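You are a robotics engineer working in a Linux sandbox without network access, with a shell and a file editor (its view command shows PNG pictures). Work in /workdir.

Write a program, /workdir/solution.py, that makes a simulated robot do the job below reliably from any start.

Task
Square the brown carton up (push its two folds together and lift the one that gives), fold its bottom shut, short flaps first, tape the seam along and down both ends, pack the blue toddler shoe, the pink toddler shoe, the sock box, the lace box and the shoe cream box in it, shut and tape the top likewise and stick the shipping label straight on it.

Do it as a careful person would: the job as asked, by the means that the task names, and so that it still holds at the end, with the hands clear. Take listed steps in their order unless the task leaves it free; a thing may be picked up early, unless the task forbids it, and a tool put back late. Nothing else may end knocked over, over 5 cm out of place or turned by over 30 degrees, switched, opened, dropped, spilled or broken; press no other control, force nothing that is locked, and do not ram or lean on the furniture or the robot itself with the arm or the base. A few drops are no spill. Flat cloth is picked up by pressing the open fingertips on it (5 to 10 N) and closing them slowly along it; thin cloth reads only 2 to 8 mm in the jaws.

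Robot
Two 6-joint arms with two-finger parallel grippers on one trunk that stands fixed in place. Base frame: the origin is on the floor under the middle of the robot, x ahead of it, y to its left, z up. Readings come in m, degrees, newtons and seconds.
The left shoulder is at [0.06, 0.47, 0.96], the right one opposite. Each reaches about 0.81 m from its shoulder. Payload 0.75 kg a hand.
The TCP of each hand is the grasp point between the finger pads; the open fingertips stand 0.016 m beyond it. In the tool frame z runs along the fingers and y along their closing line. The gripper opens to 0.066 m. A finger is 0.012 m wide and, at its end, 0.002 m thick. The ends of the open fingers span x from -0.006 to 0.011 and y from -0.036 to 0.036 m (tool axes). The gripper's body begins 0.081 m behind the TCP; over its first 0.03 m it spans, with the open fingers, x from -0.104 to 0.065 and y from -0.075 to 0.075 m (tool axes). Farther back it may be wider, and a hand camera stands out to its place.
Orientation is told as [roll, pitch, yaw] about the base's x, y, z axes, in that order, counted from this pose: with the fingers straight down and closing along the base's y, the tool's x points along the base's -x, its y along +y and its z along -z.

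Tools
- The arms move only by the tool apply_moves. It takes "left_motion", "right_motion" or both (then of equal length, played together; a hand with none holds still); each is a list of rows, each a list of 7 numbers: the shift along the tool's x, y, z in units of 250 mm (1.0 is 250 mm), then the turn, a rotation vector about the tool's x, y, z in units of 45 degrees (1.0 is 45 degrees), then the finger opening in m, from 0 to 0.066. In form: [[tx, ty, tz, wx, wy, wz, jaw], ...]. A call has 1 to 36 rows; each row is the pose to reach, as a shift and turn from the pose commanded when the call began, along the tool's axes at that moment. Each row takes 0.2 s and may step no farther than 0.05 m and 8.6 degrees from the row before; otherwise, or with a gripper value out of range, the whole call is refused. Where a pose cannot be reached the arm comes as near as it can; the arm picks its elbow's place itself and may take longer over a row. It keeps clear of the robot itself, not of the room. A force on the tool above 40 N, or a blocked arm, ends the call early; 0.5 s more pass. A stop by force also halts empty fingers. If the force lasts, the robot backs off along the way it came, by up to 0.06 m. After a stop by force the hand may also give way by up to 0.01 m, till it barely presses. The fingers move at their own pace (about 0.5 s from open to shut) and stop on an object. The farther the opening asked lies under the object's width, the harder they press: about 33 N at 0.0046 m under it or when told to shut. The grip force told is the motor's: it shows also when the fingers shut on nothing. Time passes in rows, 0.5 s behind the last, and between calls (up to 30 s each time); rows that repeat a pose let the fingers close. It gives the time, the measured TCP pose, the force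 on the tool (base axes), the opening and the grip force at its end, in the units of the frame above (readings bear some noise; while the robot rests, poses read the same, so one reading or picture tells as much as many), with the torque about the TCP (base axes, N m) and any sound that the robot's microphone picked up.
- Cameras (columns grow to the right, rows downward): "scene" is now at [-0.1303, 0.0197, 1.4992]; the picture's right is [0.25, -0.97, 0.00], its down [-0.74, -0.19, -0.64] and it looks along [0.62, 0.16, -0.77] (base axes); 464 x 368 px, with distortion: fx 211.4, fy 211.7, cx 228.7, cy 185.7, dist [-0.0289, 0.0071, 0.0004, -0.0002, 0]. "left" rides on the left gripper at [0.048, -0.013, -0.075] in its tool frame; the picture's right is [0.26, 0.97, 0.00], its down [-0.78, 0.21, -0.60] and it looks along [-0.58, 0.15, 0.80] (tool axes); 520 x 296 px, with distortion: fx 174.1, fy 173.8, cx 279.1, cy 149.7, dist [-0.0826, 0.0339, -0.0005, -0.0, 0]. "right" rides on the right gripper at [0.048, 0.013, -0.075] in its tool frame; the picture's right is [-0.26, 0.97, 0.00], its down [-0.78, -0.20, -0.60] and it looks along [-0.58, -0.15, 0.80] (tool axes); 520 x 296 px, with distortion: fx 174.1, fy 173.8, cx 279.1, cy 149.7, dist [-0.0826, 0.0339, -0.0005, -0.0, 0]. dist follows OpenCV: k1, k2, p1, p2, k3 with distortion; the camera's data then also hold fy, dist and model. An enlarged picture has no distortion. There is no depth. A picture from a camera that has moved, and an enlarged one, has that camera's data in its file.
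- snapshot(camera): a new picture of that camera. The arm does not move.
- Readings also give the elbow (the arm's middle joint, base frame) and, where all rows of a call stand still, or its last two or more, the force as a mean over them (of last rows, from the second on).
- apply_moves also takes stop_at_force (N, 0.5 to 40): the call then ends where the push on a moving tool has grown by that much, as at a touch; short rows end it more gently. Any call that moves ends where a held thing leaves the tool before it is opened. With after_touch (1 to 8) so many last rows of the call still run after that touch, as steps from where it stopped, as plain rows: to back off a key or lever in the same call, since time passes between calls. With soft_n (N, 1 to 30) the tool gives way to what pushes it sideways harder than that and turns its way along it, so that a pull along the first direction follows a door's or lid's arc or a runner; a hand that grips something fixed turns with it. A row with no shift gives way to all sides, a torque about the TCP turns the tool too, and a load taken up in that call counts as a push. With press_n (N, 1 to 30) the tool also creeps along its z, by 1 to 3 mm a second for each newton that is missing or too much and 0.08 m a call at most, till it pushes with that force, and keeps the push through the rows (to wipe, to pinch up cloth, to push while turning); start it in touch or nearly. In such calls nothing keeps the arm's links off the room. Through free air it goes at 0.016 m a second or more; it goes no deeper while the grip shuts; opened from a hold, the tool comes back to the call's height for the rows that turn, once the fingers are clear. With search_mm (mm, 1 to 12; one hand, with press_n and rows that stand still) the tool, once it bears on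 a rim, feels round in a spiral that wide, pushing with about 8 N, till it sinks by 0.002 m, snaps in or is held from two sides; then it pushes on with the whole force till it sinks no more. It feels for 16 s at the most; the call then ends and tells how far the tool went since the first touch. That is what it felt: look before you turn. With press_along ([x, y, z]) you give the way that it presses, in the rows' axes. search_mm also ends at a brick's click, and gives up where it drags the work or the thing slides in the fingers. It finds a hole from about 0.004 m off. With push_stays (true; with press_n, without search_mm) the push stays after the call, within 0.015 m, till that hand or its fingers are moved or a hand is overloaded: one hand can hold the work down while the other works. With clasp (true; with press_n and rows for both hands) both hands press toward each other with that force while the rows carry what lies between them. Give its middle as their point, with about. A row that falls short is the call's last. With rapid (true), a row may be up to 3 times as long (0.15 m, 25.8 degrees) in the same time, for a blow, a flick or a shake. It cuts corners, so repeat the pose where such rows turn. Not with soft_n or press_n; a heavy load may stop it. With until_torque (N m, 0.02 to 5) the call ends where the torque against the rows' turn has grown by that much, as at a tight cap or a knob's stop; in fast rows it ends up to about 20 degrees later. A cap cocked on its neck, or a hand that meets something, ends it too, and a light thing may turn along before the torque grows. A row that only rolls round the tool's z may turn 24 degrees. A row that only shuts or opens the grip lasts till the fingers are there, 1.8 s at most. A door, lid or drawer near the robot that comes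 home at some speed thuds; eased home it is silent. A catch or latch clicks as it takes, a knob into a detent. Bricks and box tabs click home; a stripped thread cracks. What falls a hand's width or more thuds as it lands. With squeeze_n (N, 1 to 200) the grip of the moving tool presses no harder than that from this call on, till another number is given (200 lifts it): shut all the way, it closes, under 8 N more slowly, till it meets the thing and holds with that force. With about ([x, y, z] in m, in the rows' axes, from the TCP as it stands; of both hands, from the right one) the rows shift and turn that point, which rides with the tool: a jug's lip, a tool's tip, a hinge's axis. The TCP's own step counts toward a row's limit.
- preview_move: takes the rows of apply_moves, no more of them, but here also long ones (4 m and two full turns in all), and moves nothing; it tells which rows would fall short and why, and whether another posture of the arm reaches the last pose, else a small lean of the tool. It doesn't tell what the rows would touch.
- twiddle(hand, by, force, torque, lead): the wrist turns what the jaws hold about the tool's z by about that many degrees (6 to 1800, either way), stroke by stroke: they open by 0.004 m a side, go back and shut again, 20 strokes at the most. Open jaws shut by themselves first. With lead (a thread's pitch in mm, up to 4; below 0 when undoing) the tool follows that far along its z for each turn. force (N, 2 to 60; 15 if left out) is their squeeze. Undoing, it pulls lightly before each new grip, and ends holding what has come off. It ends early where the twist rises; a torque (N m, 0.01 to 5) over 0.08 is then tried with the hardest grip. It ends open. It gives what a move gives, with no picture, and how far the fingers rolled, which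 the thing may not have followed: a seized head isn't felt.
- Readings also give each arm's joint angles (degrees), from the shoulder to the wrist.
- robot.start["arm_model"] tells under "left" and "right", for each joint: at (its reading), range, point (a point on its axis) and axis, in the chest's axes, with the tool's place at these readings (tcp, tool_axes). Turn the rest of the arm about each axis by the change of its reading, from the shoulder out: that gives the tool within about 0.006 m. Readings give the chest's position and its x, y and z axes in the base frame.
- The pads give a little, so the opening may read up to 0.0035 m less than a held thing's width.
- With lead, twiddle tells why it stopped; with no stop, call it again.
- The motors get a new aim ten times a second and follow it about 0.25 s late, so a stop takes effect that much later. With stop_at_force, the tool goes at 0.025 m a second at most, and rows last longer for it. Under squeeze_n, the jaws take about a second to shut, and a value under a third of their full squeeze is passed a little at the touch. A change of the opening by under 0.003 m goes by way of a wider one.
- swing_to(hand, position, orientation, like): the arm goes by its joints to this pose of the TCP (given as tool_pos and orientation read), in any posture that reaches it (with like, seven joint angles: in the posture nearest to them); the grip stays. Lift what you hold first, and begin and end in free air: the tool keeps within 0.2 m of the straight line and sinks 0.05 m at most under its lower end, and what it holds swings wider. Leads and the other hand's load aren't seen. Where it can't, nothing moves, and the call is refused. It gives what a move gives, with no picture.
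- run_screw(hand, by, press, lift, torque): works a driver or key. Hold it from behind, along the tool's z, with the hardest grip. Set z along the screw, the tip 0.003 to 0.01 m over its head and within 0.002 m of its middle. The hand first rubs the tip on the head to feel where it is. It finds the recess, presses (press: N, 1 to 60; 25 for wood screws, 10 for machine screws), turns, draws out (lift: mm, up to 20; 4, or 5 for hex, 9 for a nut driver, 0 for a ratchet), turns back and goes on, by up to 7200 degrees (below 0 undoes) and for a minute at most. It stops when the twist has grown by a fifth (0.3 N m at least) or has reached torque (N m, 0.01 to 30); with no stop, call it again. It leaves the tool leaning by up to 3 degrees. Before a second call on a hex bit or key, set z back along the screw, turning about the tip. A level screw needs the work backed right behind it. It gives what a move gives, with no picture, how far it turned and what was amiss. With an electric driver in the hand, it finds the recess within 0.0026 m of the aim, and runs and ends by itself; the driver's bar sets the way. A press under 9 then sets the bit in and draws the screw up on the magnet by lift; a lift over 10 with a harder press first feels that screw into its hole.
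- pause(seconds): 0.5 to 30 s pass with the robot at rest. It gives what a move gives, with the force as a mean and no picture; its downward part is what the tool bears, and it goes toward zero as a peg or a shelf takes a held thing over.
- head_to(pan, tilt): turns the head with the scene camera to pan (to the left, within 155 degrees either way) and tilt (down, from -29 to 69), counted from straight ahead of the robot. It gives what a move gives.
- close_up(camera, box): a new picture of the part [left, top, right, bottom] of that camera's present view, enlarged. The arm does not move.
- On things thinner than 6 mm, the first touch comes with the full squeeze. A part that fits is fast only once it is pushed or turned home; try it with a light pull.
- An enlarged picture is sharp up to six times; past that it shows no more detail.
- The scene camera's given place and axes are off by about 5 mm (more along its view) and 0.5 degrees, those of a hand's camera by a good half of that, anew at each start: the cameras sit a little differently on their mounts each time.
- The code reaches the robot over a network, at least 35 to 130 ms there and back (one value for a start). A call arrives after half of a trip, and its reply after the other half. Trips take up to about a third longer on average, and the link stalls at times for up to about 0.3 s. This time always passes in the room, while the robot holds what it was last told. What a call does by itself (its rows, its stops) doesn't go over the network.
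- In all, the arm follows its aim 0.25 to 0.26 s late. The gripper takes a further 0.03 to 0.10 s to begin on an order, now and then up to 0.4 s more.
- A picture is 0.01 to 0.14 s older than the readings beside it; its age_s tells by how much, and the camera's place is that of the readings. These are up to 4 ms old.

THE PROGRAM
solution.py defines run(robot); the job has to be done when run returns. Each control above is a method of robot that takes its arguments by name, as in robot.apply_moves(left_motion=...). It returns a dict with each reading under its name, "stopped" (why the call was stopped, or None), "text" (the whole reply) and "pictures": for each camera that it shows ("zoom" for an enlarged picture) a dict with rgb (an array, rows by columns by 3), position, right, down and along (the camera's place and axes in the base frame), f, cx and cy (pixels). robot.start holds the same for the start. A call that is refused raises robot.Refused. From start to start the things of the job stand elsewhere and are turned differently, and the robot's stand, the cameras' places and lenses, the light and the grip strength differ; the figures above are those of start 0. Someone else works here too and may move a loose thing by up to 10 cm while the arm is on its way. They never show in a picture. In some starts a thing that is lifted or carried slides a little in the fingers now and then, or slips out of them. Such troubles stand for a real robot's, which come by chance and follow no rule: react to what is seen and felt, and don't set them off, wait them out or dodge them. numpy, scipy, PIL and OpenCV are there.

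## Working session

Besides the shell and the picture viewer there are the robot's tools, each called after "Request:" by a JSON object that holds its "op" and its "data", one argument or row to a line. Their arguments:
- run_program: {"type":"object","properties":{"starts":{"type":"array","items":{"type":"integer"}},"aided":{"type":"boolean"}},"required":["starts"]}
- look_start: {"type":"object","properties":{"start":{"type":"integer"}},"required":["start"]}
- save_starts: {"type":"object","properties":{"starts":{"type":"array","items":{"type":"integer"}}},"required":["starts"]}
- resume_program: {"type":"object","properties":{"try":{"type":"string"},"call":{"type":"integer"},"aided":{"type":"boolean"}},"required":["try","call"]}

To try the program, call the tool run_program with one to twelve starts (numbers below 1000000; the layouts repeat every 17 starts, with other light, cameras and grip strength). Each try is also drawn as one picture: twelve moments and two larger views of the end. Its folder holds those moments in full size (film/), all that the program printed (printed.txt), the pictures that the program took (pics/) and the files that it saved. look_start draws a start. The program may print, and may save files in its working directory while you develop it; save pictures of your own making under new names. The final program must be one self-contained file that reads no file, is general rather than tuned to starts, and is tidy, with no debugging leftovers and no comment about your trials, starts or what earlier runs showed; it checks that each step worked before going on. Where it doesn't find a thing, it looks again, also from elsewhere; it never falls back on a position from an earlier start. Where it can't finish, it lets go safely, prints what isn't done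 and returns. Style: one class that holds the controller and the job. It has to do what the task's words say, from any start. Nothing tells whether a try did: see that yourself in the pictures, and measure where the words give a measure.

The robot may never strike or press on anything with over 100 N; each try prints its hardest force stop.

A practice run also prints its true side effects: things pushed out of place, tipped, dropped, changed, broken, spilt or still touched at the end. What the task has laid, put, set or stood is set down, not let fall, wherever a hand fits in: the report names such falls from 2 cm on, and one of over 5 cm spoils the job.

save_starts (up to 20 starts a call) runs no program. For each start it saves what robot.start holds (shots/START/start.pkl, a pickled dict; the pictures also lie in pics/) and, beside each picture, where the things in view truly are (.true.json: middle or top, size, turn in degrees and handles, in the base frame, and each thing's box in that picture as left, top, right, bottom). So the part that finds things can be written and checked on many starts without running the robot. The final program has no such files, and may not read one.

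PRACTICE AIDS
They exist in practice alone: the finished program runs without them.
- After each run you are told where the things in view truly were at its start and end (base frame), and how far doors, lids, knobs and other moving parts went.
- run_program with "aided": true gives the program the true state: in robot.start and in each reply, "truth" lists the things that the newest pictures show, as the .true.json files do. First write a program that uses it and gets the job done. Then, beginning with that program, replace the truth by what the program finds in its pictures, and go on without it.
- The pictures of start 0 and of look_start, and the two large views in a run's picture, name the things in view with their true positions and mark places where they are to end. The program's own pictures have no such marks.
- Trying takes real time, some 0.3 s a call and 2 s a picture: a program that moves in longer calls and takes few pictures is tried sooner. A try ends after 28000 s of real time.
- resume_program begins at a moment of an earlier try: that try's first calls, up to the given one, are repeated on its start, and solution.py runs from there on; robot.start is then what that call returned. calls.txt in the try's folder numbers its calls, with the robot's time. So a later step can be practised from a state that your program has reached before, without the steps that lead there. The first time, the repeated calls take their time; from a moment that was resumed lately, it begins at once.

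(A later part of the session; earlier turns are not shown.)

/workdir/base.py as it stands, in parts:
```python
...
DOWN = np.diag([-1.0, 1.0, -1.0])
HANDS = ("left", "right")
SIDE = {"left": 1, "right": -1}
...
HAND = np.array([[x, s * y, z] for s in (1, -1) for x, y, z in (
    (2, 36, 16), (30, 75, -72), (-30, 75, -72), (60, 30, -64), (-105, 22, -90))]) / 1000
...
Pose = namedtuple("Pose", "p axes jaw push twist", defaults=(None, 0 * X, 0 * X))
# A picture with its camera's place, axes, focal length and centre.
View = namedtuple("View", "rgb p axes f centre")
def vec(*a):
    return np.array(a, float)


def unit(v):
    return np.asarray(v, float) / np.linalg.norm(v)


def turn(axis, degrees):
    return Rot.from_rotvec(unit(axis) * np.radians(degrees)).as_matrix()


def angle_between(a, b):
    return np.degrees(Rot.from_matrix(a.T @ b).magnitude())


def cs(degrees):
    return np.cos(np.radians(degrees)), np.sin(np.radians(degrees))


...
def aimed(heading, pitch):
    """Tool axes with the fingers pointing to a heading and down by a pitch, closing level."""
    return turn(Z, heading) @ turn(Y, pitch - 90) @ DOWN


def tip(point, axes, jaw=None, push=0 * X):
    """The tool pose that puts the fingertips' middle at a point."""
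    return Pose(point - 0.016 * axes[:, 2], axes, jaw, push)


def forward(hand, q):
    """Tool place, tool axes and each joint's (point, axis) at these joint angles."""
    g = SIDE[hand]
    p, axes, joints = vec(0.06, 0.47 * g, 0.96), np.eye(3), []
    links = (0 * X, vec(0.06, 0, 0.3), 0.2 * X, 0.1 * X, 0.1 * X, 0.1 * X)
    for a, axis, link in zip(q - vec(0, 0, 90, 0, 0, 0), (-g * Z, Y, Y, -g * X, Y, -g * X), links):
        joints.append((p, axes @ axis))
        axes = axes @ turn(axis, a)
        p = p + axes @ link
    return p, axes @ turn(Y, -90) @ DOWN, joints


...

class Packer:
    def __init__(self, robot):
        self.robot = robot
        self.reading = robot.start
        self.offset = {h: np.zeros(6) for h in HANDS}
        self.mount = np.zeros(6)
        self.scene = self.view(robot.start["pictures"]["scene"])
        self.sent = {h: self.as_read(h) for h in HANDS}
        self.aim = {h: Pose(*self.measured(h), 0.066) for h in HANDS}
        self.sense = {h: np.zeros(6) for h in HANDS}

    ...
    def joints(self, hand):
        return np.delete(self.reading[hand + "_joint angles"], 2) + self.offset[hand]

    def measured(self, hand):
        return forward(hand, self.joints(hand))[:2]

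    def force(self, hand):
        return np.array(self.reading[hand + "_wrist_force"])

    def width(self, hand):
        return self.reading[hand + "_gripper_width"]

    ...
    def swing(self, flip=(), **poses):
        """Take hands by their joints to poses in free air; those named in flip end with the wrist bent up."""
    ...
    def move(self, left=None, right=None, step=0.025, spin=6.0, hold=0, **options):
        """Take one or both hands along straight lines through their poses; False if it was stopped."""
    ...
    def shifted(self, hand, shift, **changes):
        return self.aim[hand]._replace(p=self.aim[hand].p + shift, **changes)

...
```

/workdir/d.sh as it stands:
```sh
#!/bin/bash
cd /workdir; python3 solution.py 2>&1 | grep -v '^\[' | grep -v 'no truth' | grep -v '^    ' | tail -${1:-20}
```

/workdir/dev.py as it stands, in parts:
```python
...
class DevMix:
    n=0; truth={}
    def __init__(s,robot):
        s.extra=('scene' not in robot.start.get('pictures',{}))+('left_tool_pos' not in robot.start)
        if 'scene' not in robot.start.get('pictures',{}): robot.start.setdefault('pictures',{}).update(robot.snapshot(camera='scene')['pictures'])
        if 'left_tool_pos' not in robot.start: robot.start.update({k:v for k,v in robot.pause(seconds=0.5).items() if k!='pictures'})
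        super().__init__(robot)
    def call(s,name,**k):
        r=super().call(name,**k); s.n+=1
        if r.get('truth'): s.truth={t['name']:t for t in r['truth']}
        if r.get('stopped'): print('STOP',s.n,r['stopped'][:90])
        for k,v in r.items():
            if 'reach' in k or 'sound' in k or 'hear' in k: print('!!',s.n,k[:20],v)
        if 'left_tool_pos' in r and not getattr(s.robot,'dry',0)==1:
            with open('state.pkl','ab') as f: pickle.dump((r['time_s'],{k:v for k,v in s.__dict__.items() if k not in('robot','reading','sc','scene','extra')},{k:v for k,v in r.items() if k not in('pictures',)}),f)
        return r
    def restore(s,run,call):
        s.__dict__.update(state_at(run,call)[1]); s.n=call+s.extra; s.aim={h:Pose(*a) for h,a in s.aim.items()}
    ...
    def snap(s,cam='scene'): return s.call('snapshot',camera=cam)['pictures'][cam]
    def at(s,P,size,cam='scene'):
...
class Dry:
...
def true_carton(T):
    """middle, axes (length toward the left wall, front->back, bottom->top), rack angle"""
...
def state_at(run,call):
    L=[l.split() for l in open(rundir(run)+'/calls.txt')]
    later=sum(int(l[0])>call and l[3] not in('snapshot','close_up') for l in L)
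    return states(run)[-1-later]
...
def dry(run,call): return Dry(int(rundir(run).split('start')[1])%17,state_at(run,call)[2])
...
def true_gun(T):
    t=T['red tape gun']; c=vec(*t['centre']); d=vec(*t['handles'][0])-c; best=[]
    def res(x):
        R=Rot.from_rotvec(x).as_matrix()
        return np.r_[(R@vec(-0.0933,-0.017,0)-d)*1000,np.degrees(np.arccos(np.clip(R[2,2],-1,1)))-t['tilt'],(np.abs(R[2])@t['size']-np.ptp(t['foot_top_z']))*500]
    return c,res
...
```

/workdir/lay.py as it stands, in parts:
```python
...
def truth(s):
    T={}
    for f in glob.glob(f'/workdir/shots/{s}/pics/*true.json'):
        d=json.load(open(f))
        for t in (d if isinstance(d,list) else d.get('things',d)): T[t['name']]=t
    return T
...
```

View /workdir/pics/a.png

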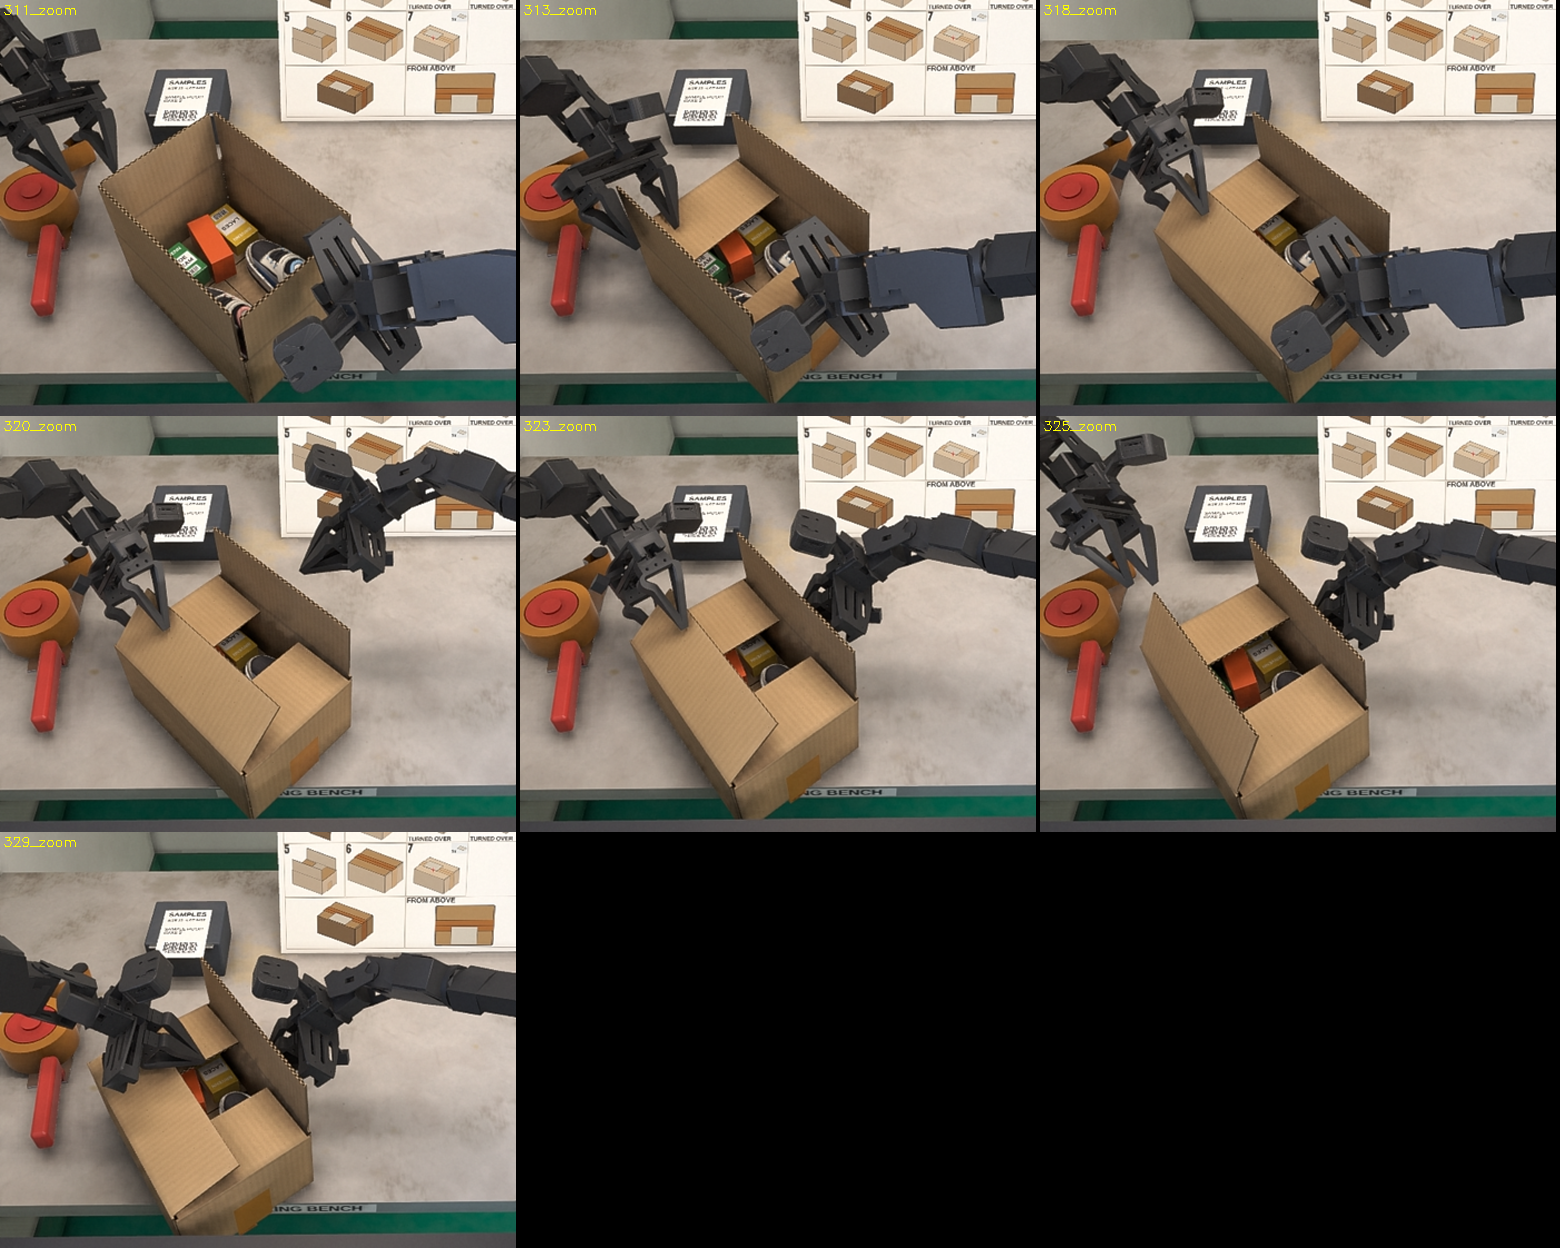

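```bash
cd /workdir && cp solution.py exp65.py && python3 - <<'E'
s=open('/workdir/base.py').read()
s=s.replace('''# A picture with''','''# A thing's reference point and axes.
Place = namedtuple("Place", "p axes")
# A picture with''')
s=s.replace('''def forward(hand''','''def within(place, *point):
    return place.p + place.axes @ point


def forward(hand''',1)
s=s.replace('''

class Packer:''','''

# The tape gun's axes run to its nose, toward its roll and out of the side that lies up.
GUN_GRIP = vec(-0.054, -0.018, -0.003)
GUN_ROLLER = vec(0.141, -0.05, 0)
GUN_SLANT = turn(Y, -30) @ turn(Z, 180) @ DOWN
GUN_WEIGHT = 3.5 * Z


class Packer:''')
s+='''
    # ---- flaps ----
    # A standing carton's place is the middle of its shut top; y runs along the seam, away from the right arm.

    def on_flap(self, box, out, angle, reach, along, force):
        """A point on the flap of the wall that faces out, folded by an angle, and the push on it there."""
        half, hinge = (0.087, -0.0018) if out[0] else (0.127, -0.0053)
        c, s = cs(angle)
        normal = c * out + s * Z
        point = half * out + hinge * Z + reach * (c * Z - s * out) + 0.003 * normal + along
        return within(box, *point), -force * box.axes @ normal

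    def fold_short_flaps(self, box):
        """Fold both short flaps in and trap them: the left hand's outer finger rolls a long flap over."""
        def left(angle, reach, force=0, up=0, roll=35, back=0):
            point, push = self.on_flap(box, Y, angle, reach, vec(-0.058, 0, up), force)
            axes = box.axes @ aimed(-92, 33) @ turn(Z, -roll)
            return Pose(point - axes @ (0.004, 0.036, 0.016 + back), axes, 0.066, push)

        def right(angle, reach, force=0, up=0):
            point, push = self.on_flap(box, -Y, angle, reach, up * Z, force)
            return tip(point, box.axes @ aimed(90, 50) @ turn(Z, -90), 0, push)

        self.swing(left=left(-20, 0.06, up=0.07), right=right(-20, 0.06, up=0.07))
        self.move(left(-20, 0.055), right(-20, 0.055))
        arc = ((0, 0.055, 0), (30, 0.055, 2), (60, 0.05, 4), (104, 0.042, 6))
        self.move([left(*a) for a in arc], [right(*a) for a in arc], step=0.008)
        self.note("shorts")
        self.move([left(*arc[-1], roll=roll) for roll in (55, 70, 85, 105)])
        self.note("rolled")
        self.move([left(90, 0.042, roll=80), left(85, 0.042, roll=65), left(85, 0.042, roll=65, back=0.08)], step=0.012)
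        self.move(self.shifted("left", 0.05 * Z), right(90, 0.02, up=0.12))

    def fold_long_flaps(self, box):
        """Shut the long flaps and leave the right hand astride the seam."""
        def both(x, z, inward=0, down=0):
            return [tip(within(box, -g * x, 0.052 + 0.008 * g, z), box.axes @ aimed(heading, 40), 0,
                        box.axes @ (g * inward, 0, -down)) for g, heading in ((1, -15), (-1, 140))]

        self.swing(**dict(zip(HANDS, both(0.115, 0.13))))
        self.move(*both(0.115, 0.065))
        way = [both(0.09, 0.065), both(0.075, 0.065, 5), both(0.042, 0.055, 6, 2)]
        self.move(*map(list, zip(*way)), step=0.008)
        self.note("half")
        way = [both(0.03, 0.03, 3, 7), both(0.03, 0, 0, 10)]
        self.move(*map(list, zip(*way)), step=0.008)
        self.note("shut")
        axes = self.aim["right"].axes
        self.move(right=[self.shifted("right", jaw / 2 * axes[:, 1] - 0.1 * jaw * box.axes[:, 0], jaw=jaw)
                         for jaw in np.linspace(0, 0.066, 9)])
        self.move(right=self.shifted("right", 0, push=-16 * Z))
        self.move(left=self.shifted("left", vec(0, 0.06, 0.1), push=0 * Z))

    # ---- tape ----

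    def gun_tilted(self, gun, angle, up=0, borne=0.7):
        """The left hand's pose with the gun's handle raised by an angle over its nose on the bench."""
        axes, (c, s) = gun.axes @ turn(Y, angle), cs(angle)
        grip = within(gun, *GUN_GRIP) + (0.205 * s + 0.026 * (c - 1) + up) * Z - gun.axes[:, 0] * angle / 1500
        tool = axes @ self.held.axes.T
        return Pose(grip + axes @ (GUN_ROLLER - GUN_GRIP) - tool @ self.held.p, tool, 0, borne * GUN_WEIGHT)

    def gun_at(self, box, y, z, lean, push=(0, 0), x=0):
        """The left hand's pose that puts the roller there, with the gun leaning along the seam."""
        axes = box.axes @ turn(X, -lean) @ np.column_stack([-Z, -Y, -X]) @ self.held.axes.T
        push = box.axes @ (0, *push)
        return Pose(within(box, x, y, z) - axes @ self.held.p, axes, 0, push + GUN_WEIGHT,
                    np.cross(axes @ self.held.p, push + 1.5 * Z))

    def fetch_gun(self):
        gun = self.find_gun()
        grip = Pose(within(gun, *GUN_GRIP), gun.axes @ GUN_SLANT, 0.054)
        self.swing(left=grip._replace(p=grip.p + 0.22 * Z))
        self.move(left=grip._replace(p=grip.p + 0.05 * Z))
        self.move(left=grip, step=0.01)
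        self.grip("left", 0)
        self.held = Place(GUN_SLANT.T @ (GUN_ROLLER - GUN_GRIP), GUN_SLANT.T)
        self.move(left=[self.gun_tilted(gun, a) for a in (15, 30, 45, 55)] + [self.gun_tilted(gun, 55, 0.08)], step=0.015)
        return gun

    def lay_gun_down(self, gun):
        self.move(left=self.gun_tilted(gun, 55, 0.08, 1))
        self.move(left=[self.gun_tilted(gun, a, 0.004) for a in (55, 45, 30, 15)] + [self.gun_tilted(gun, 0, 0, 0)], step=0.015)
        self.grip("left", 0.054)
        self.move(left=self.shifted("left", 0.25 * Z))

    def tape(self, box):
        def roll(*way, step=0.005):
            self.move(left=[self.gun_at(box, *w) for w in way], step=step, spin=4 if step < 0.01 else 6)
            self.note("roll", box)

        gun = self.fetch_gun()
        roll((0.2, 0.03, 10, (0, 0), -0.08), step=0.025)
        self.held = self.find_roller()
        roll((0.05, 0.035, 0, (0, 0), -0.12), (-0.1, 0.035, -10, (0, 0), -0.1), (-0.16, 0.035, -20), (-0.165, -0.02, -35),
             (-0.16, -0.055, -50), step=0.025)
        self.held = self.find_roller()
        roll((-0.141, -0.055, -50), (-0.141, -0.055, -50, (5, 0)))
        roll((-0.141, -0.007, -50, (5, 0)))
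        roll((-0.141, 0.005, -48, (3, 0)), (-0.138, 0.02, -40, (1, 0)), (-0.105, 0.024, -15), (-0.105, 0.0125, -10, (0, -5)),
             (-0.08, 0.0125, 0, (1, -6)))
        aside = tip(within(box, 0.062, 0, 0.02), box.axes @ aimed(140, 40), 0)
        self.move(right=[self.shifted("right", 0.02 * Z, push=0 * Z), aside, aside._replace(p=aside.p - 0.02 * Z, push=-15 * Z)])
        roll((0, 0.012, 20, (1, -6)), (0.11, 0.012, 52, (1, -6)))
        roll((0.13, 0.016, 60), (0.143, 0.016, 65), (0.146, 0.005, 72), (0.141, 0, 72, (-3, 0)), (0.141, -0.013, 72, (-5, 0)),
             (0.141, -0.052, 72, (-6, 0)))
        roll(*[(0.141, -0.052, lean, (-4, 0)) for lean in (62, 52, 42, 32, 22)])
        roll((0.18, -0.04, 22), (0.2, 0.03, 10, (0, 0), -0.08), step=0.025)
        self.held = self.find_roller()
        self.move(right=self.shifted("right", 0.1 * Z, push=0 * Z))
        self.lay_gun_down(gun)
'''
open('/workdir/base.py','w').write(s)
s=open('/workdir/dev.py').read()
s+='''
def fmt(x): return ' '.join(str(x).replace('. ',' ').replace('.]',']').split()).replace('[ ','[')
class TruthMix:
    def tbox(b):
        c,R,phi,_=true_carton(b.truth); y=R[:,0]*np.sign(R[1,0]+R[0,0]); return Place(c+0.0573*Z,turn(Z,np.degrees(np.arctan2(-y[0],y[1])))),R,phi
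    def tgun(b):
        g,res=true_gun(b.truth); p,T=b.measured('left')
        W=Rot.from_rotvec(least_squares(res,Rot.from_matrix(T@b.held[1]).as_rotvec()).x).as_matrix(); return g+W@GUN_ROLLER,W
    def note(b,tag,box=None):
        if isinstance(b.robot,Dry): print(' ',tag,b.joints('left').astype(int),b.joints('right').astype(int)); return
        b.at(vec(0.38,0.1,0.88),0.6); o=f'[{b.n}] {tag}'
        try:
            B,R,phi=b.tbox(); o+=f" box{B.p} {np.degrees(np.arctan2(B.axes[1,0],B.axes[0,0])):.0f} tilt{np.degrees(np.arccos(abs(R[2,2]))):.0f} rack{phi:.0f} "
            e='top' if R[2,2]>0 else 'bottom'; o+=' '.join(f"{w[0]}{b.truth[n]['now']:.0f}" for w in ('left','right','front','back') if (n:=f'brown carton {w} {e} flap') in b.truth)
        except Exception: B=Place(0*X,np.eye(3))
        for h in HANDS[:1 if box else 2]: o+=f" {h[0].upper()} e{(B.axes.T@(b.measured(h)[0]-b.aim[h].p)*1000).round()} F{(B.axes.T@b.force(h)).round()} w{b.width(h)*1000:.0f}"
        if box and 'red tape gun' in b.truth:
            P,W=b.tgun(); u=B.axes.T@W[:,0]; p,T=b.measured('left')
            o+=f" roller{(B.axes.T@(P-B.p)*1000).round()} lean{np.degrees(np.arctan2(-u[1],-u[2])):.0f} side{np.degrees(np.arcsin(u[0])):.0f} inhand{(T.T@(P-p)*1000).round()}"
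        print(fmt(o))
class Stub:
    def find_gun(b):
        if isinstance(b.robot,Dry): return Place(vec(0.479,0.416,0.769),turn(Z,10))
        b.snap(); t=b.truth['red tape gun']; return Place(vec(*t['centre']),turn(Z,t['yaw']))
    def find_roller(b):
        if isinstance(b.robot,Dry): return b.held
        b.snap(); P,W=b.tgun(); p,T=b.measured('left'); return Place(T.T@(P-p),T.T@W)
    def find_box(b,guess):
        if isinstance(b.robot,Dry): return guess
        b.snap(); return b.tbox()[0]
class Aided(Stub,TruthMix,DevMix,Packer): pass
'''
s=s.replace("if 'reach' in k or 'sound' in k or 'hear' in k: print('!!',s.n,k[:20],v)","if 'reach' in k or 'sound' in k or 'hear' in k: print('!!',s.n,k[:10],str(v)[:110])")
open('/workdir/dev.py','w').write(s)
E
cat > solution.py <<'E'
import sys
sys.path.insert(0,'/workdir')
from dev import *
AT=60,250
def run(robot):
    b=Aided(robot); b.restore(*AT)
    box=b.find_box(Place(vec(0.368,0.124,0.855),turn(Z,-45)))
    b.move(**{h:b.shifted(h,0.025*Z) for h in HANDS})
    b.fold_short_flaps(box); b.note('free'); box=b.find_box(box)
    b.fold_long_flaps(box); b.note('held'); box=b.find_box(box)
    b.tape(box); b.note('done')
if __name__=='__main__': run(dry(*AT))
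E
./d.sh
```

```text
  shorts [  14   35   96   43   89 -105] [ 71  35  93 -43  24 -27]
  rolled [ 17  39  86  45  91 -28] [ 71  35  93 -43  24 -27]
  free [  9  31  74  44 109 -61] [ 72  19  87 -26  39 -46]
  half [  29    0  133   88   23 -110] [ 52  55  45  44  52 -65]
  shut [  29   12  135  113   25 -137] [ 49  60  49  47  46 -71]
  held [ 17  -8 132  66  34 -93] [ 53  53  61  50  40 -74]
  roll [  3 -11 116  63  45 -71] [ 53  53  61  50  40 -74]
  roll [101  46  72 -77  71  62] [ 53  53  61  50  40 -74]
  roll [ 98  43  79 -79  70  64] [ 53  53  61  50  40 -74]
  roll [ 98  38  77 -77  71  57] [ 53  53  61  50  40 -74]
  roll [ 69  -3 113 -56  24  67] [ 53  53  61  50  40 -74]
  roll [  0  20  98  81  63 -59] [ 46  49  71  55  42 -85]
  roll [ -5  47  83  87  78 -53] [ 46  49  71  55  42 -85]
  roll [ 13   7 114  83  40 -80] [ 46  49  71  55  42 -85]
  roll [  3 -11 116  63  45 -71] [ 46  49  71  55  42 -85]
  done [  20  -10  114  -18   50 -142] [ 46  39  62  46  50 -69]
```

Request:
{"op": "resume_program", "data": {
  "try": "060_start14",
  "call": 250,
  "aided": true
}}

```text
start 14: the program crashed; ended at 477 s after 26 calls; force stops 1, the hardest at 42 N; side effects: pk carton front top is still touched; picture: runs/066_start14/film.png
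truly, at the start (base frame, m): blue toddler shoe middle [0.444, -0.457, 0.781], turned 1.0 degrees; brown carton inside top [0.405, 0.13, 0.828], turned -90.0 degrees; pink toddler shoe middle [0.594, -0.331, 0.781], turned -108.0 degrees; sock box middle [0.459, -0.301, 0.756], turned 68.0 degrees; lace box middle [0.327, -0.352, 0.752], turned -81.0 degrees; shoe cream box middle [0.485, -0.392, 0.757], turned -89.0 degrees; shipping label middle [0.685, 0.235, 0.815], turned -90.0 degrees; brown carton back bottom flap middle [0.356, -0.04, 0.752], turned to 0.0 degrees (shut 90.0, open 0.0); brown carton front bottom flap middle [0.356, 0.13, 0.742], turned to 0.0 degrees (shut 90.0, open 0.0); brown carton right wall middle [0.455, -0.08, 0.745], turned to 2.0 degrees (shut 90.0, open 0.0); brown carton right bottom flap middle [0.36, -0.08, 0.745], turned to -0.0 degrees (shut 90.0, open 0.0); brown carton left bottom flap middle [0.36, 0.17, 0.749], turned to 0.0 degrees (shut 90.0, open 0.0); brown carton back wall middle [0.455, -0.04, 0.752], turned to 178.0 degrees (shut 90.0, open 0.0); brown carton left wall middle [0.455, 0.17, 0.749], turned to 2.0 degrees (shut 90.0, open 0.0); brown carton back top flap middle [0.554, -0.04, 0.752], turned to 0.0 degrees (shut 90.0, open 0.0); brown carton front top flap middle [0.554, 0.13, 0.742], turned to 0.0 degrees (shut 90.0, open 0.0)
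truly, at the end (base frame, m): brown carton middle [0.41, 0.083, 0.797], turned -149.0 degrees; blue toddler shoe middle [0.353, 0.089, 0.788], turned 23.0 degrees; brown carton inside top [0.366, 0.157, 0.748], turned -149.0 degrees; pink toddler shoe middle [0.302, 0.168, 0.788], turned 30.0 degrees; sock box middle [0.428, 0.182, 0.771], turned -148.0 degrees; lace box middle [0.464, 0.151, 0.759], turned 121.0 degrees; shoe cream box middle [0.406, 0.224, 0.764], turned -56.0 degrees; shipping label middle [0.685, 0.235, 0.815], turned -90.0 degrees; brown carton front top flap middle [0.409, 0.083, 0.896], turned to 0.4 degrees (shut 90.0, open 0.0); brown carton left top flap middle [0.436, 0.197, 0.857], turned to 79.6 degrees (shut 90.0, open 0.0); brown carton back top flap middle [0.324, 0.214, 0.893], turned to 22.8 degrees (shut 90.0, open 0.0); brown carton right top flap middle [0.29, 0.114, 0.85], turned to 88.3 degrees (shut 90.0, open 0.0); brown carton front bottom flap middle [0.388, 0.12, 0.742], turned to 90.0 degrees (shut 90.0, open 0.0); brown carton left wall middle [0.472, 0.22, 0.797], turned to 87.7 degrees (shut 90.0, open 0.0); brown carton left bottom flap middle [0.436, 0.197, 0.745], turned to 89.7 degrees (shut 90.0, open 0.0); brown carton right wall middle [0.253, 0.091, 0.797], turned to 87.7 degrees (shut 90.0, open 0.0)
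truly, parts that move: brown carton back bottom flap turns from 90 (shut) to 0 (open) degrees: 0 at the start, 0 to 90 on the way, 90 at the end; brown carton front bottom flap turns from 90 (shut) to 0 (open) degrees: 0 at the start, 0 to 90 on the way, 90 at the end; brown carton right wall turns from 90 (shut) to 0 (open) degrees: 2 at the start, 2 to 87.8 on the way, 87.7 at the end; brown carton right bottom flap turns from 90 (shut) to 0 (open) degrees: -0 at the start, -0 to 89.7 on the way, 89.7 at the end; brown carton left bottom flap turns from 90 (shut) to 0 (open) degrees: 0 at the start, 0 to 89.7 on the way, 89.7 at the end; brown carton back wall turns from 90 (shut) to 0 (open) degrees: 178 at the start, 92.2 to 178 on the way, 92.3 at the end; brown carton left wall turns from 90 (shut) to 0 (open) degrees: 2 at the start, 2 to 87.8 on the way, 87.7 at the end; brown carton back top flap turns from 90 (shut) to 0 (open) degrees: 0 at the start, -0.1 to 50.4 on the way, 22.8 at the end
[258] shorts box[0.369 0.125 0.855] -45 tilt0 rack88 l98 r105 f0 b-0 L e[5 -1 7] F[3 -1 8] w66 R e[2 -1 -3] F[-1 2 5] w0
[260] rolled box[0.369 0.124 0.855] -45 tilt0 rack88 l98 r105 f0 b50 L e[0 2 7] F[-10 -0 9] w65 R e[2 -0 -2] F[-0 0 7] w0
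[263] free box[0.369 0.125 0.855] -45 tilt0 rack88 l78 r88 f0 b21 L e[4 3 2] F[-1 0 -2] w66 R e[-3 -0 -2] F[-0 0 -2] w0
STOP 267 stopped in row 11 (right hand): the arm was blocked; the commanded pose is now the measure
[268] half box[0.387 0.119 0.855] -51 tilt0 rack88 l78 r88 f0 b23 L e[0 0 0] F[-2 1 2] w0 R e[0 0 0] F[1 -5 -0] w0
STOP 269 stopped in row 9 (left hand): the force on the tool passed its limit at 42 N (the readings
[270] shut box[0.395 0.115 0.855] -54 tilt0 rack88 l79 r88 f0 b24 L e[0 0 0] F[-1 0 -0] w0 R e[0 0 0] F[2 -8 0] w0
[274] held box[0.363 0.156 0.855] -59 tilt0 rack88 l80 r88 f0 b23 L e[2 -1 5] F[0 -0 -3] w0 R e[-3 -6 -4] F[1 -0 2] w66
Traceback (most recent call last):
  File "solution.py", line 11, in run
    b.tape(box); b.note('done')
    ~~~~~~^^^^^
  File "/workdir/base.py", line 464, in tape
    gun = self.fetch_gun()
  File "/workdir/base.py", line 443, in fetch_gun
    gun = self.find_gun()
  File "/workdir/dev.py", line 185, in find_gun
    b.snap(); t=b.truth['red tape gun']; return Place(vec(*t['centre']),turn(Z,t['yaw']))
                ~~~~~~~^^^^^^^^^^^^^^^^
KeyError: 'red tape gun'
```

```bash
cd /workdir && python3 mont.py - 3 420 'g:pics/3[12][0-9]*zoom.png' >/dev/null; python3 - <<'E'
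from dev import *
for c in range(262,270):
    t,s,r=state_at(66,c); print(c,t,*[fmt((np.array(r[h+'_tool_pos']),np.round(s['sent'][h][0],3),np.array(r[h+'_wrist_force']))).replace('array','') for h in HANDS])
im=cv2.imread('pics/a.png'); h=im.shape[0]//2; cv2.imwrite('pics/a.png',np.hstack([im[:h,840:],im[h:,:840]]))
E
```

```text
262 459.9 (([0.434, 0.268, 0.975]), ([0.433, 0.271, 0.987]), ([-0.2, 0.7, -1.9])) (([0.287, 0.042, 0.984]), ([0.288, 0.045, 1.009]), ([0.2, 0.2, -2.5]))
263 459.9 (([0.434, 0.268, 0.975]), ([0.433, 0.271, 0.987]), ([-0.2, 0.7, -1.9])) (([0.287, 0.042, 0.984]), ([0.288, 0.045, 1.009]), ([0.2, 0.2, -2.5]))
264 459.9 (([0.434, 0.268, 0.975]), ([0.433, 0.271, 0.987]), ([-0.2, 0.7, -1.9])) (([0.287, 0.042, 0.984]), ([0.288, 0.045, 1.009]), ([0.2, 0.2, -2.5]))
265 464.0 (([0.332, 0.257, 0.998]), ([0.328, 0.257, 0.998]), ([3 , -0.8, 0 ])) (([0.494, 0.055, 0.992]), ([0.493, 0.057, 1.008]), ([-7.6, -5.3, -0.3]))
266 465.2 (([0.327, 0.256, 0.93 ]), ([0.324, 0.259, 0.925]), ([0.3, 1 , 2 ])) (([0.493, 0.055, 0.927]), ([0.493, 0.057, 0.937]), ([0.3, 1.1, 0.9]))
267 468.4 (([0.387, 0.217, 0.93 ]), ([0.379, 0.2 , 0.922]), ([-0.8, 1.8, 2.4])) (([0.488, 0.073, 0.915]), ([0.401, 0.133, 0.924]), ([-3.8, -4 , -0.5]))
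268 468.4 (([0.387, 0.217, 0.93 ]), ([0.379, 0.2 , 0.922]), ([-0.8, 1.8, 2.4])) (([0.488, 0.073, 0.915]), ([0.401, 0.133, 0.924]), ([-3.8, -4 , -0.5]))
269 470.7 (([0.396, 0.212, 0.927]), ([0.371, 0.2 , 0.847]), ([-0.3, 0.6, -0.5])) (([0.498, 0.068, 0.91 ]), ([0.424, 0.117, 0.848]), ([-5 , -6.2, 0.1]))
```

View /workdir/pics/a.png

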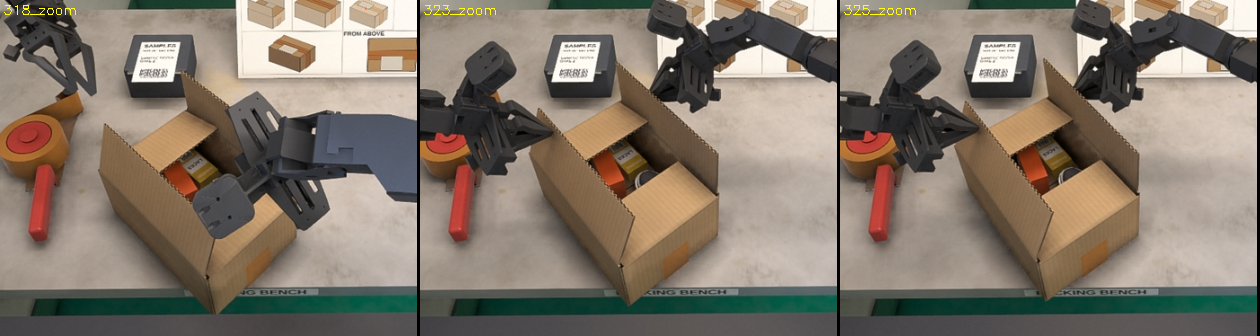

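```bash
cd /workdir && python3 - <<'E'
s=open('/workdir/base.py').read()
a=s.index("    def fold_short_flaps"); b=s.index("    # ---- tape")
s=s[:a]+'''    def astride_corner(self, box, angle, reach, force=0, up=0, roll=35, back=0):
        """The left hand with one finger on the far short flap and the other outside the back long flap."""
        point, push = self.on_flap(box, Y, angle, reach, vec(-0.058, 0, up), force)
        axes = box.axes @ aimed(-92, 33) @ turn(Z, -roll)
        return Pose(point - axes @ (0.004, 0.036, 0.016 + back), axes, 0.066, push)

    def on_near_flap(self, box, angle, reach, force=0, up=0):
        point, push = self.on_flap(box, -Y, angle, reach, up * Z, force)
        return tip(point, box.axes @ aimed(90, 50) @ turn(Z, -90), 0, push)

    def on_long_flap(self, box, hand, x, z, inward=0, down=0):
        g = SIDE[hand]
        return tip(within(box, -g * x, 0.05 + 0.01 * g, z), box.axes @ aimed(-15 if g > 0 else 140, 40), 0,
                   box.axes @ (g * inward, 0, -down))

    def fold_long_flap(self, box, hand):
        def go(*way, **options):
            self.move(**{hand: [self.on_long_flap(box, hand, *w) for w in way]}, **options)

        self.swing(**{hand: self.on_long_flap(box, hand, 0.115, 0.13)})
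        go((0.115, 0.07))
        go((0.09, 0.07), (0.08, 0.07, 5), (0.04, 0.058, 6, 2), step=0.008)
        self.note("half")
        go((0.028, 0.03, 3, 7), (0.03, 0, 0, 12), step=0.008)
        self.note("shut")

    def shut(self, box):
        """Fold the short flaps, then the long ones, and leave the right hand astride the seam."""
        self.swing(left=self.astride_corner(box, -20, 0.06, up=0.07), right=self.on_near_flap(box, -20, 0.06, up=0.07))
        self.move(self.astride_corner(box, -20, 0.055), self.on_near_flap(box, -20, 0.055))
        arc = ((0, 0.055, 0), (30, 0.055, 2), (60, 0.05, 4), (104, 0.042, 6))
        self.move([self.astride_corner(box, *a) for a in arc], [self.on_near_flap(box, *a) for a in arc], step=0.008)
        self.note("shorts")
        self.move([self.astride_corner(box, *arc[-1], roll=roll) for roll in (55, 70, 85, 100)])
        self.note("rolled")
        self.move(right=self.on_near_flap(box, 90, 0.02, up=0.12))
        self.fold_long_flap(box, "right")
        self.move([self.astride_corner(box, 87, 0.042, roll=roll, back=back, up=up)
                   for roll, back, up in ((80, 0, 0), (65, 0, 0), (65, 0.08, 0), (65, 0.08, 0.05))], step=0.012)
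        self.fold_long_flap(box, "left")
        axes = self.aim["right"].axes
        self.move(right=[self.shifted("right", jaw / 2 * axes[:, 1] - 0.1 * jaw * box.axes[:, 0], jaw=jaw, push=-8 * Z)
                         for jaw in np.linspace(0, 0.066, 9)])
        self.move(right=self.shifted("right", 0, push=-16 * Z))
        self.move(left=self.shifted("left", vec(0, 0.06, 0.1), push=0 * Z))

'''+s[b:]
open('/workdir/base.py','w').write(s)
s=open('/workdir/solution.py').read()
s=s.replace("    b.fold_short_flaps(box); b.note('free'); box=b.find_box(box)\n","").replace("fold_long_flaps","shut")
open('/workdir/solution.py','w').write(s)
s=open('/workdir/dev.py').read()
s=s.replace("b.snap(); t=b.truth['red tape gun']; return","b.snap(); t=b.seen.get('red tape gun',dict(centre=(0.479,0.416,0.769),yaw=10)); return")
s=s.replace("n=0; truth={}","n=0; truth={}; seen={}").replace("for t in r['truth']}","for t in r['truth']}; s.seen={**s.seen,**s.truth}")
s+='''
def guarded(f):
    def g(robot):
        try: f(robot)
        except Exception as e:
            import traceback; print('ERR',repr(e)[:300],[f'{x.name}:{x.lineno}' for x in traceback.extract_tb(e.__traceback__)][1:])
    return g
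'''
open('/workdir/dev.py','w').write(s)
E
sed -i 's/^def run/@guarded\ndef run/' solution.py; ./d.sh | head -8
```

```text
  shorts [  14   35   96   43   89 -105] [ 71  35  93 -43  24 -27]
  rolled [ 17  38  86  45  91 -34] [ 71  35  93 -43  24 -27]
  half [ 17  38  86  45  91 -34] [ 52  53  47  44  51 -65]
  shut [ 17  38  86  45  91 -34] [ 49  59  52  47  45 -72]
  half [  29    0  133   87   23 -108] [ 49  59  52  47  45 -72]
  shut [  29   12  136  113   25 -137] [ 49  59  52  47  45 -72]
  held [ 17  -8 132  66  34 -93] [ 53  52  63  51  39 -76]
  roll [  3 -11 116  63  45 -71] [ 53  52  63  51  39 -76]
```

Request:
{"op": "resume_program", "data": {
  "try": "060_start14",
  "call": 250,
  "aided": true
}}

```text
start 14: the program ran to its end; ended at 537 s after 49 calls; force stops 0; side effects: pk carton front top is still touched; pk gun is still touched; picture: runs/067_start14/film.png
truly, at the start (base frame, m): blue toddler shoe middle [0.444, -0.457, 0.781], turned 1.0 degrees; brown carton inside top [0.405, 0.13, 0.828], turned -90.0 degrees; pink toddler shoe middle [0.594, -0.331, 0.781], turned -108.0 degrees; sock box middle [0.459, -0.301, 0.756], turned 68.0 degrees; lace box middle [0.327, -0.352, 0.752], turned -81.0 degrees; shoe cream box middle [0.485, -0.392, 0.757], turned -89.0 degrees; shipping label middle [0.685, 0.235, 0.815], turned -90.0 degrees; brown carton back bottom flap middle [0.356, -0.04, 0.752], turned to 0.0 degrees (shut 90.0, open 0.0); brown carton front bottom flap middle [0.356, 0.13, 0.742], turned to 0.0 degrees (shut 90.0, open 0.0); brown carton right wall middle [0.455, -0.08, 0.745], turned to 2.0 degrees (shut 90.0, open 0.0); brown carton right bottom flap middle [0.36, -0.08, 0.745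], turned to -0.0 degrees (shut 90.0, open 0.0); brown carton left bottom flap middle [0.36, 0.17, 0.749], turned to 0.0 degrees (shut 90.0, open 0.0); brown carton back wall middle [0.455, -0.04, 0.752], turned to 178.0 degrees (shut 90.0, open 0.0); brown carton left wall middle [0.455, 0.17, 0.749], turned to 2.0 degrees (shut 90.0, open 0.0); brown carton back top flap middle [0.554, -0.04, 0.752], turned to 0.0 degrees (shut 90.0, open 0.0); brown carton front top flap middle [0.554, 0.13, 0.742], turned to 0.0 degrees (shut 90.0, open 0.0)
truly, at the end (base frame, m): brown carton middle [0.441, 0.061, 0.797], turned -136.0 degrees; blue toddler shoe middle [0.383, 0.056, 0.788], turned 35.0 degrees; brown carton inside top [0.381, 0.124, 0.748], turned -136.0 degrees; pink toddler shoe middle [0.315, 0.121, 0.788], turned 44.0 degrees; sock box middle [0.435, 0.162, 0.771], turned -125.0 degrees; lace box middle [0.477, 0.14, 0.759], turned 134.0 degrees; shoe cream box middle [0.405, 0.199, 0.764], turned -43.0 degrees; shipping label middle [0.685, 0.235, 0.815], turned -90.0 degrees; brown carton front top flap middle [0.411, 0.092, 0.853], turned to 90.0 degrees (shut 90.0, open 0.0); red tape gun middle [0.277, 0.036, 1.017], turned 170.0 degrees; brown carton right top flap middle [0.317, 0.065, 0.849], turned to 89.7 degrees (shut 90.0, open 0.0); brown carton back top flap middle [0.346, 0.151, 0.855], turned to 86.8 degrees (shut 90.0, open 0.0); brown carton left top flap middle [0.44, 0.178, 0.849], turned to 89.7 degrees (shut 90.0, open 0.0); brown carton front bottom flap middle [0.411, 0.092, 0.742], turned to 90.0 degrees (shut 90.0, open 0.0); brown carton right wall middle [0.287, 0.034, 0.797], turned to 87.8 degrees (shut 90.0, open 0.0);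 brown carton right bottom flap middle [0.317, 0.065, 0.745], turned to 89.7 degrees (shut 90.0, open 0.0)
truly, parts that move: brown carton back bottom flap turns from 90 (shut) to 0 (open) degrees: 0 at the start, 0 to 90 on the way, 90 at the end; brown carton front bottom flap turns from 90 (shut) to 0 (open) degrees: 0 at the start, 0 to 90 on the way, 90 at the end; brown carton right wall turns from 90 (shut) to 0 (open) degrees: 2 at the start, 2 to 87.8 on the way, 87.8 at the end; brown carton right bottom flap turns from 90 (shut) to 0 (open) degrees: -0 at the start, -0 to 89.7 on the way, 89.7 at the end; brown carton left bottom flap turns from 90 (shut) to 0 (open) degrees: 0 at the start, 0 to 89.8 on the way, 89.7 at the end; brown carton back wall turns from 90 (shut) to 0 (open) degrees: 178 at the start, 92.2 to 178 on the way, 92.2 at the end; brown carton left wall turns from 90 (shut) to 0 (open) degrees: 2 at the start, 2 to 87.8 on the way, 87.8 at the end; brown carton back top flap turns from 90 (shut) to 0 (open) degrees: 0 at the start, -0.1 to 90.3 on the way, 86.8 at the end
[258] shorts box[0.369 0.125 0.855] -45 tilt0 rack88 l99 r105 f0 b-0 L e[6 -1 6] F[3 -1 8] w66 R e[1 0 -2] F[-1 2 5] w0
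[260] rolled box[0.369 0.125 0.855] -45 tilt0 rack88 l99 r105 f0 b47 L e[-0 2 5] F[-11 -2 7] w65 R e[2 -0 -2] F[-0 2 7] w0
[265] half box[0.37 0.125 0.855] -45 tilt0 rack88 l99 r89 f33 b47 L e[1 2 5] F[-7 -1 7] w65 R e[5 1 -3] F[7 -4 5] w0
[267] shut box[0.37 0.125 0.855] -45 tilt0 rack88 l99 r90 f90 b47 L e[2 2 5] F[-6 -1 6] w65 R e[-6 1 7] F[-2 2 15] w0
[272] half box[0.37 0.125 0.855] -45 tilt0 rack88 l90 r90 f90 b43 L e[4 1 5] F[-7 0 2] w0 R e[-4 1 7] F[-1 2 16] w0
[274] shut box[0.37 0.125 0.855] -45 tilt0 rack88 l90 r90 f90 b90 L e[6 0 8] F[1 -0 13] w0 R e[-4 1 7] F[-1 1 17] w0
[278] held box[0.37 0.125 0.855] -45 tilt0 rack88 l90 r90 f90 b90 L e[4 1 4] F[-0 0 -2] w0 R e[8 3 7] F[2 3 14] w66
[287] roll box[0.37 0.124 0.855] -45 tilt0 rack88 l90 r90 f90 b90 L e[4 1 6] F[4 4 -4] w22 roller[-62 220 49] lean7 side-0 inhand[150 47 98]
[290] roll box[0.37 0.124 0.855] -45 tilt0 rack88 l90 r90 f90 b90 L e[8 -19 62] F[-3 -1 25] w23 roller[-0 -171 24] lean-58 side-1 inhand[158 65 72]
[293] roll box[0.37 0.124 0.855] -45 tilt0 rack88 l90 r90 f90 b90 L e[16 -2 61] F[4 -7 21] w22 roller[-16 -162 -11] lean-41 side-11 inhand[173 44 26]
[295] roll box[0.37 0.124 0.855] -45 tilt0 rack88 l90 r90 f90 b90 L e[11 7 17] F[4 -6 -1] w22 roller[-22 -159 -14] lean-38 side-11 inhand[174 30 38]
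[298] roll box[0.37 0.124 0.855] -45 tilt0 rack88 l90 r90 f90 b90 L e[1 2 -6] F[5 -4 -4] w22 roller[-29 -97 15] lean8 side-11 inhand[165 44 44]
ERR RuntimeError('the left arm cannot follow its way at [0.338 0.102 1.05 ] [  54.909   -9.098  128.032 -150.234    9.256  174.449]') ['run:11', 'tape:481', 'roll:466', 'move:262']
```

```bash
cd /workdir && python3 - <<'E'
s=open('/workdir/base.py').read()
s=s.replace('''    return Rot.from_rotvec(unit(axis) * np.radians(degrees)).as_matrix()''','''    return cv2.Rodrigues(unit(axis) * np.radians(degrees))[0]''')
s=s.replace('''    return np.degrees(Rot.from_matrix(a.T @ b).magnitude())''','''    return np.degrees(np.arccos(np.clip(((a * b).sum() - 1) / 2, -1, 1)))''')
open('/workdir/base.py','w').write(s)
E
cat > t5.py <<'E'
from dev import *
import itertools
from multiprocessing import Pool
class Plan(Aided):
    slant=0
    def note(b,*a): b.k+=1
    def joints(b,h): return b.q[h] if hasattr(b,'q') else super().joints(h)
    def find_roller(b):
        K=turn(Y,-b.slant)@GUN_SLANT; return Place(K.T@(GUN_ROLLER-GUN_GRIP+0.01*-Y),K.T)
    def play(b,ways,**o):
        for h,w in ways.items():
            for pose,q in w[1:]: b.log.append((h,b.k,q))
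            b.aim[h],b.q[h]=w[-1]
        return True
def ev(a):
    cx,cy,az,z=a; out=[]
    for sl in (0,8):
        b=Plan(D); b.q={h:b.joints(h) for h in HANDS}; b.log=[]; b.k=0; b.slant=sl
        box=Place(vec(cx,cy,z),turn(Z,az-90))
        try: b.shut(box); b.tape(box)
        except RuntimeError as e: return f'   x{str(e)[4]}{b.k:<2}{"R" if "None" in str(e) or "reach" in str(e) else "J"}    '
        out+=b.log
    d=lambda h:max(np.sqrt(0.1836-0.18356*np.cos(np.radians(191.31-q[2]))) for hh,k,q in out if hh==h)
    ym=max(max((lambda p,T,J:(p[1]+(HAND@T[1]).max(),J[4][0][1]+0.035))(*forward('left',q))) for h,k,q in out[::3] if h=='left' and k>=11)
    return f'{(0.604-d("left"))*1000:3.0f},{(0.604-d("right"))*1000:2.0f},{ym*100:2.0f}{"*" if z<0.9 and (cx-0.16)/cs(az)[0]-0.029*np.tan(np.radians(az))<0.34 else " "} '
D=Dry(14)
if __name__=='__main__':
  with Pool(2) as P:
    for z in (0.855,0.938):
        for az in (42,49,56,63):
            print('z',z,'az',az,'cols cy .04 .07 .10 .13')
            for cx in (0.33,0.36,0.39,0.42): print(cx,*P.map(ev,[(cx,cy,az,z) for cy in (0.04,0.07,0.10,0.13)]))
E
time python3 t5.py
```

```text
z 0.855 az 42 cols cy .04 .07 .10 .13
0.33    xl7 J      10,82,51*   39,63,54*   45,43,57* 
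0.36    xl7 R      17,59,51*   42,41,54*   42,22,57* 
0.39    xl7 J      23,36,51*   39,19,54*   40, 1,57* 
0.42    xl7 R      17,13,51*     xr2 R        xr2 R    
z 0.855 az 49 cols cy .04 .07 .10 .13
0.33    xl7 R        xl7 R        xl7 R      26,15,60* 
0.36    xl7 R        xl7 J        xl7 J        xr2 R    
0.39    xl7 R        xl7 R        xr2 R        xr2 R    
0.42    xr2 R        xr2 R        xr2 R        xr2 R    
z 0.855 az 56 cols cy .04 .07 .10 .13
0.33    xl7 R        xl5 J        xl7 R        xr2 R    
0.36    xl5 J        xl7 R        xr2 R        xr2 R    
0.39    xr2 R        xr2 R        xr2 R        xr2 R    
0.42    xr2 R        xr2 R        xr2 R        xr2 R    
z 0.855 az 63 cols cy .04 .07 .10 .13
0.33    xl7 R        xr2 R        xr2 R        xr2 R    
0.36    xr2 R        xr2 R        xr2 R        xr2 R    
0.39    xr2 R        xr2 R        xr2 R        xr2 R    
0.42    xr2 R        xr2 R        xr2 R        xr2 R    
z 0.938 az 42 cols cy .04 .07 .10 .13
0.33    xl7 R       3,50,51    31,32,54    42,14,57  
0.36    xl7 R      10,29,51    39,12,54      xl0 R    
0.39    xl7 R        xl0 R        xl0 R        xl0 R    
0.42    xl0 R        xl0 R        xl0 R        xl0 R    
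z 0.938 az 49 cols cy .04 .07 .10 .13
0.33    xl7 R        xl7 R        xl7 R        xr2 R    
0.36    xl7 R        xl7 R        xr2 R        xr2 R    
0.39    xr2 R        xr2 R        xr2 R        xr2 R    
0.42    xr2 R        xr2 R        xr2 R        xr2 R    
z 0.938 az 56 cols cy .04 .07 .10 .13
0.33    xl7 R        xr2 R        xr2 R        xr2 R    
0.36    xr2 R        xr2 R        xr2 R        xr2 R    
0.39    xr2 R        xr2 R        xr2 R        xr2 R    
0.42    xr2 R        xr2 R        xr2 R        xr2 R    
z 0.938 az 63 cols cy .04 .07 .10 .13
0.33    xr2 R        xr2 R        xr2 R        xr2 R    
0.36    xr2 R        xr2 R        xr2 R        xr2 R    
0.39    xr2 R        xr2 R        xr2 R        xr2 R    
0.42    xr2 R        xr2 R        xr2 R        xr2 R    
real	0m5.200s
user	0m7.982s
sys	0m0.193s
```

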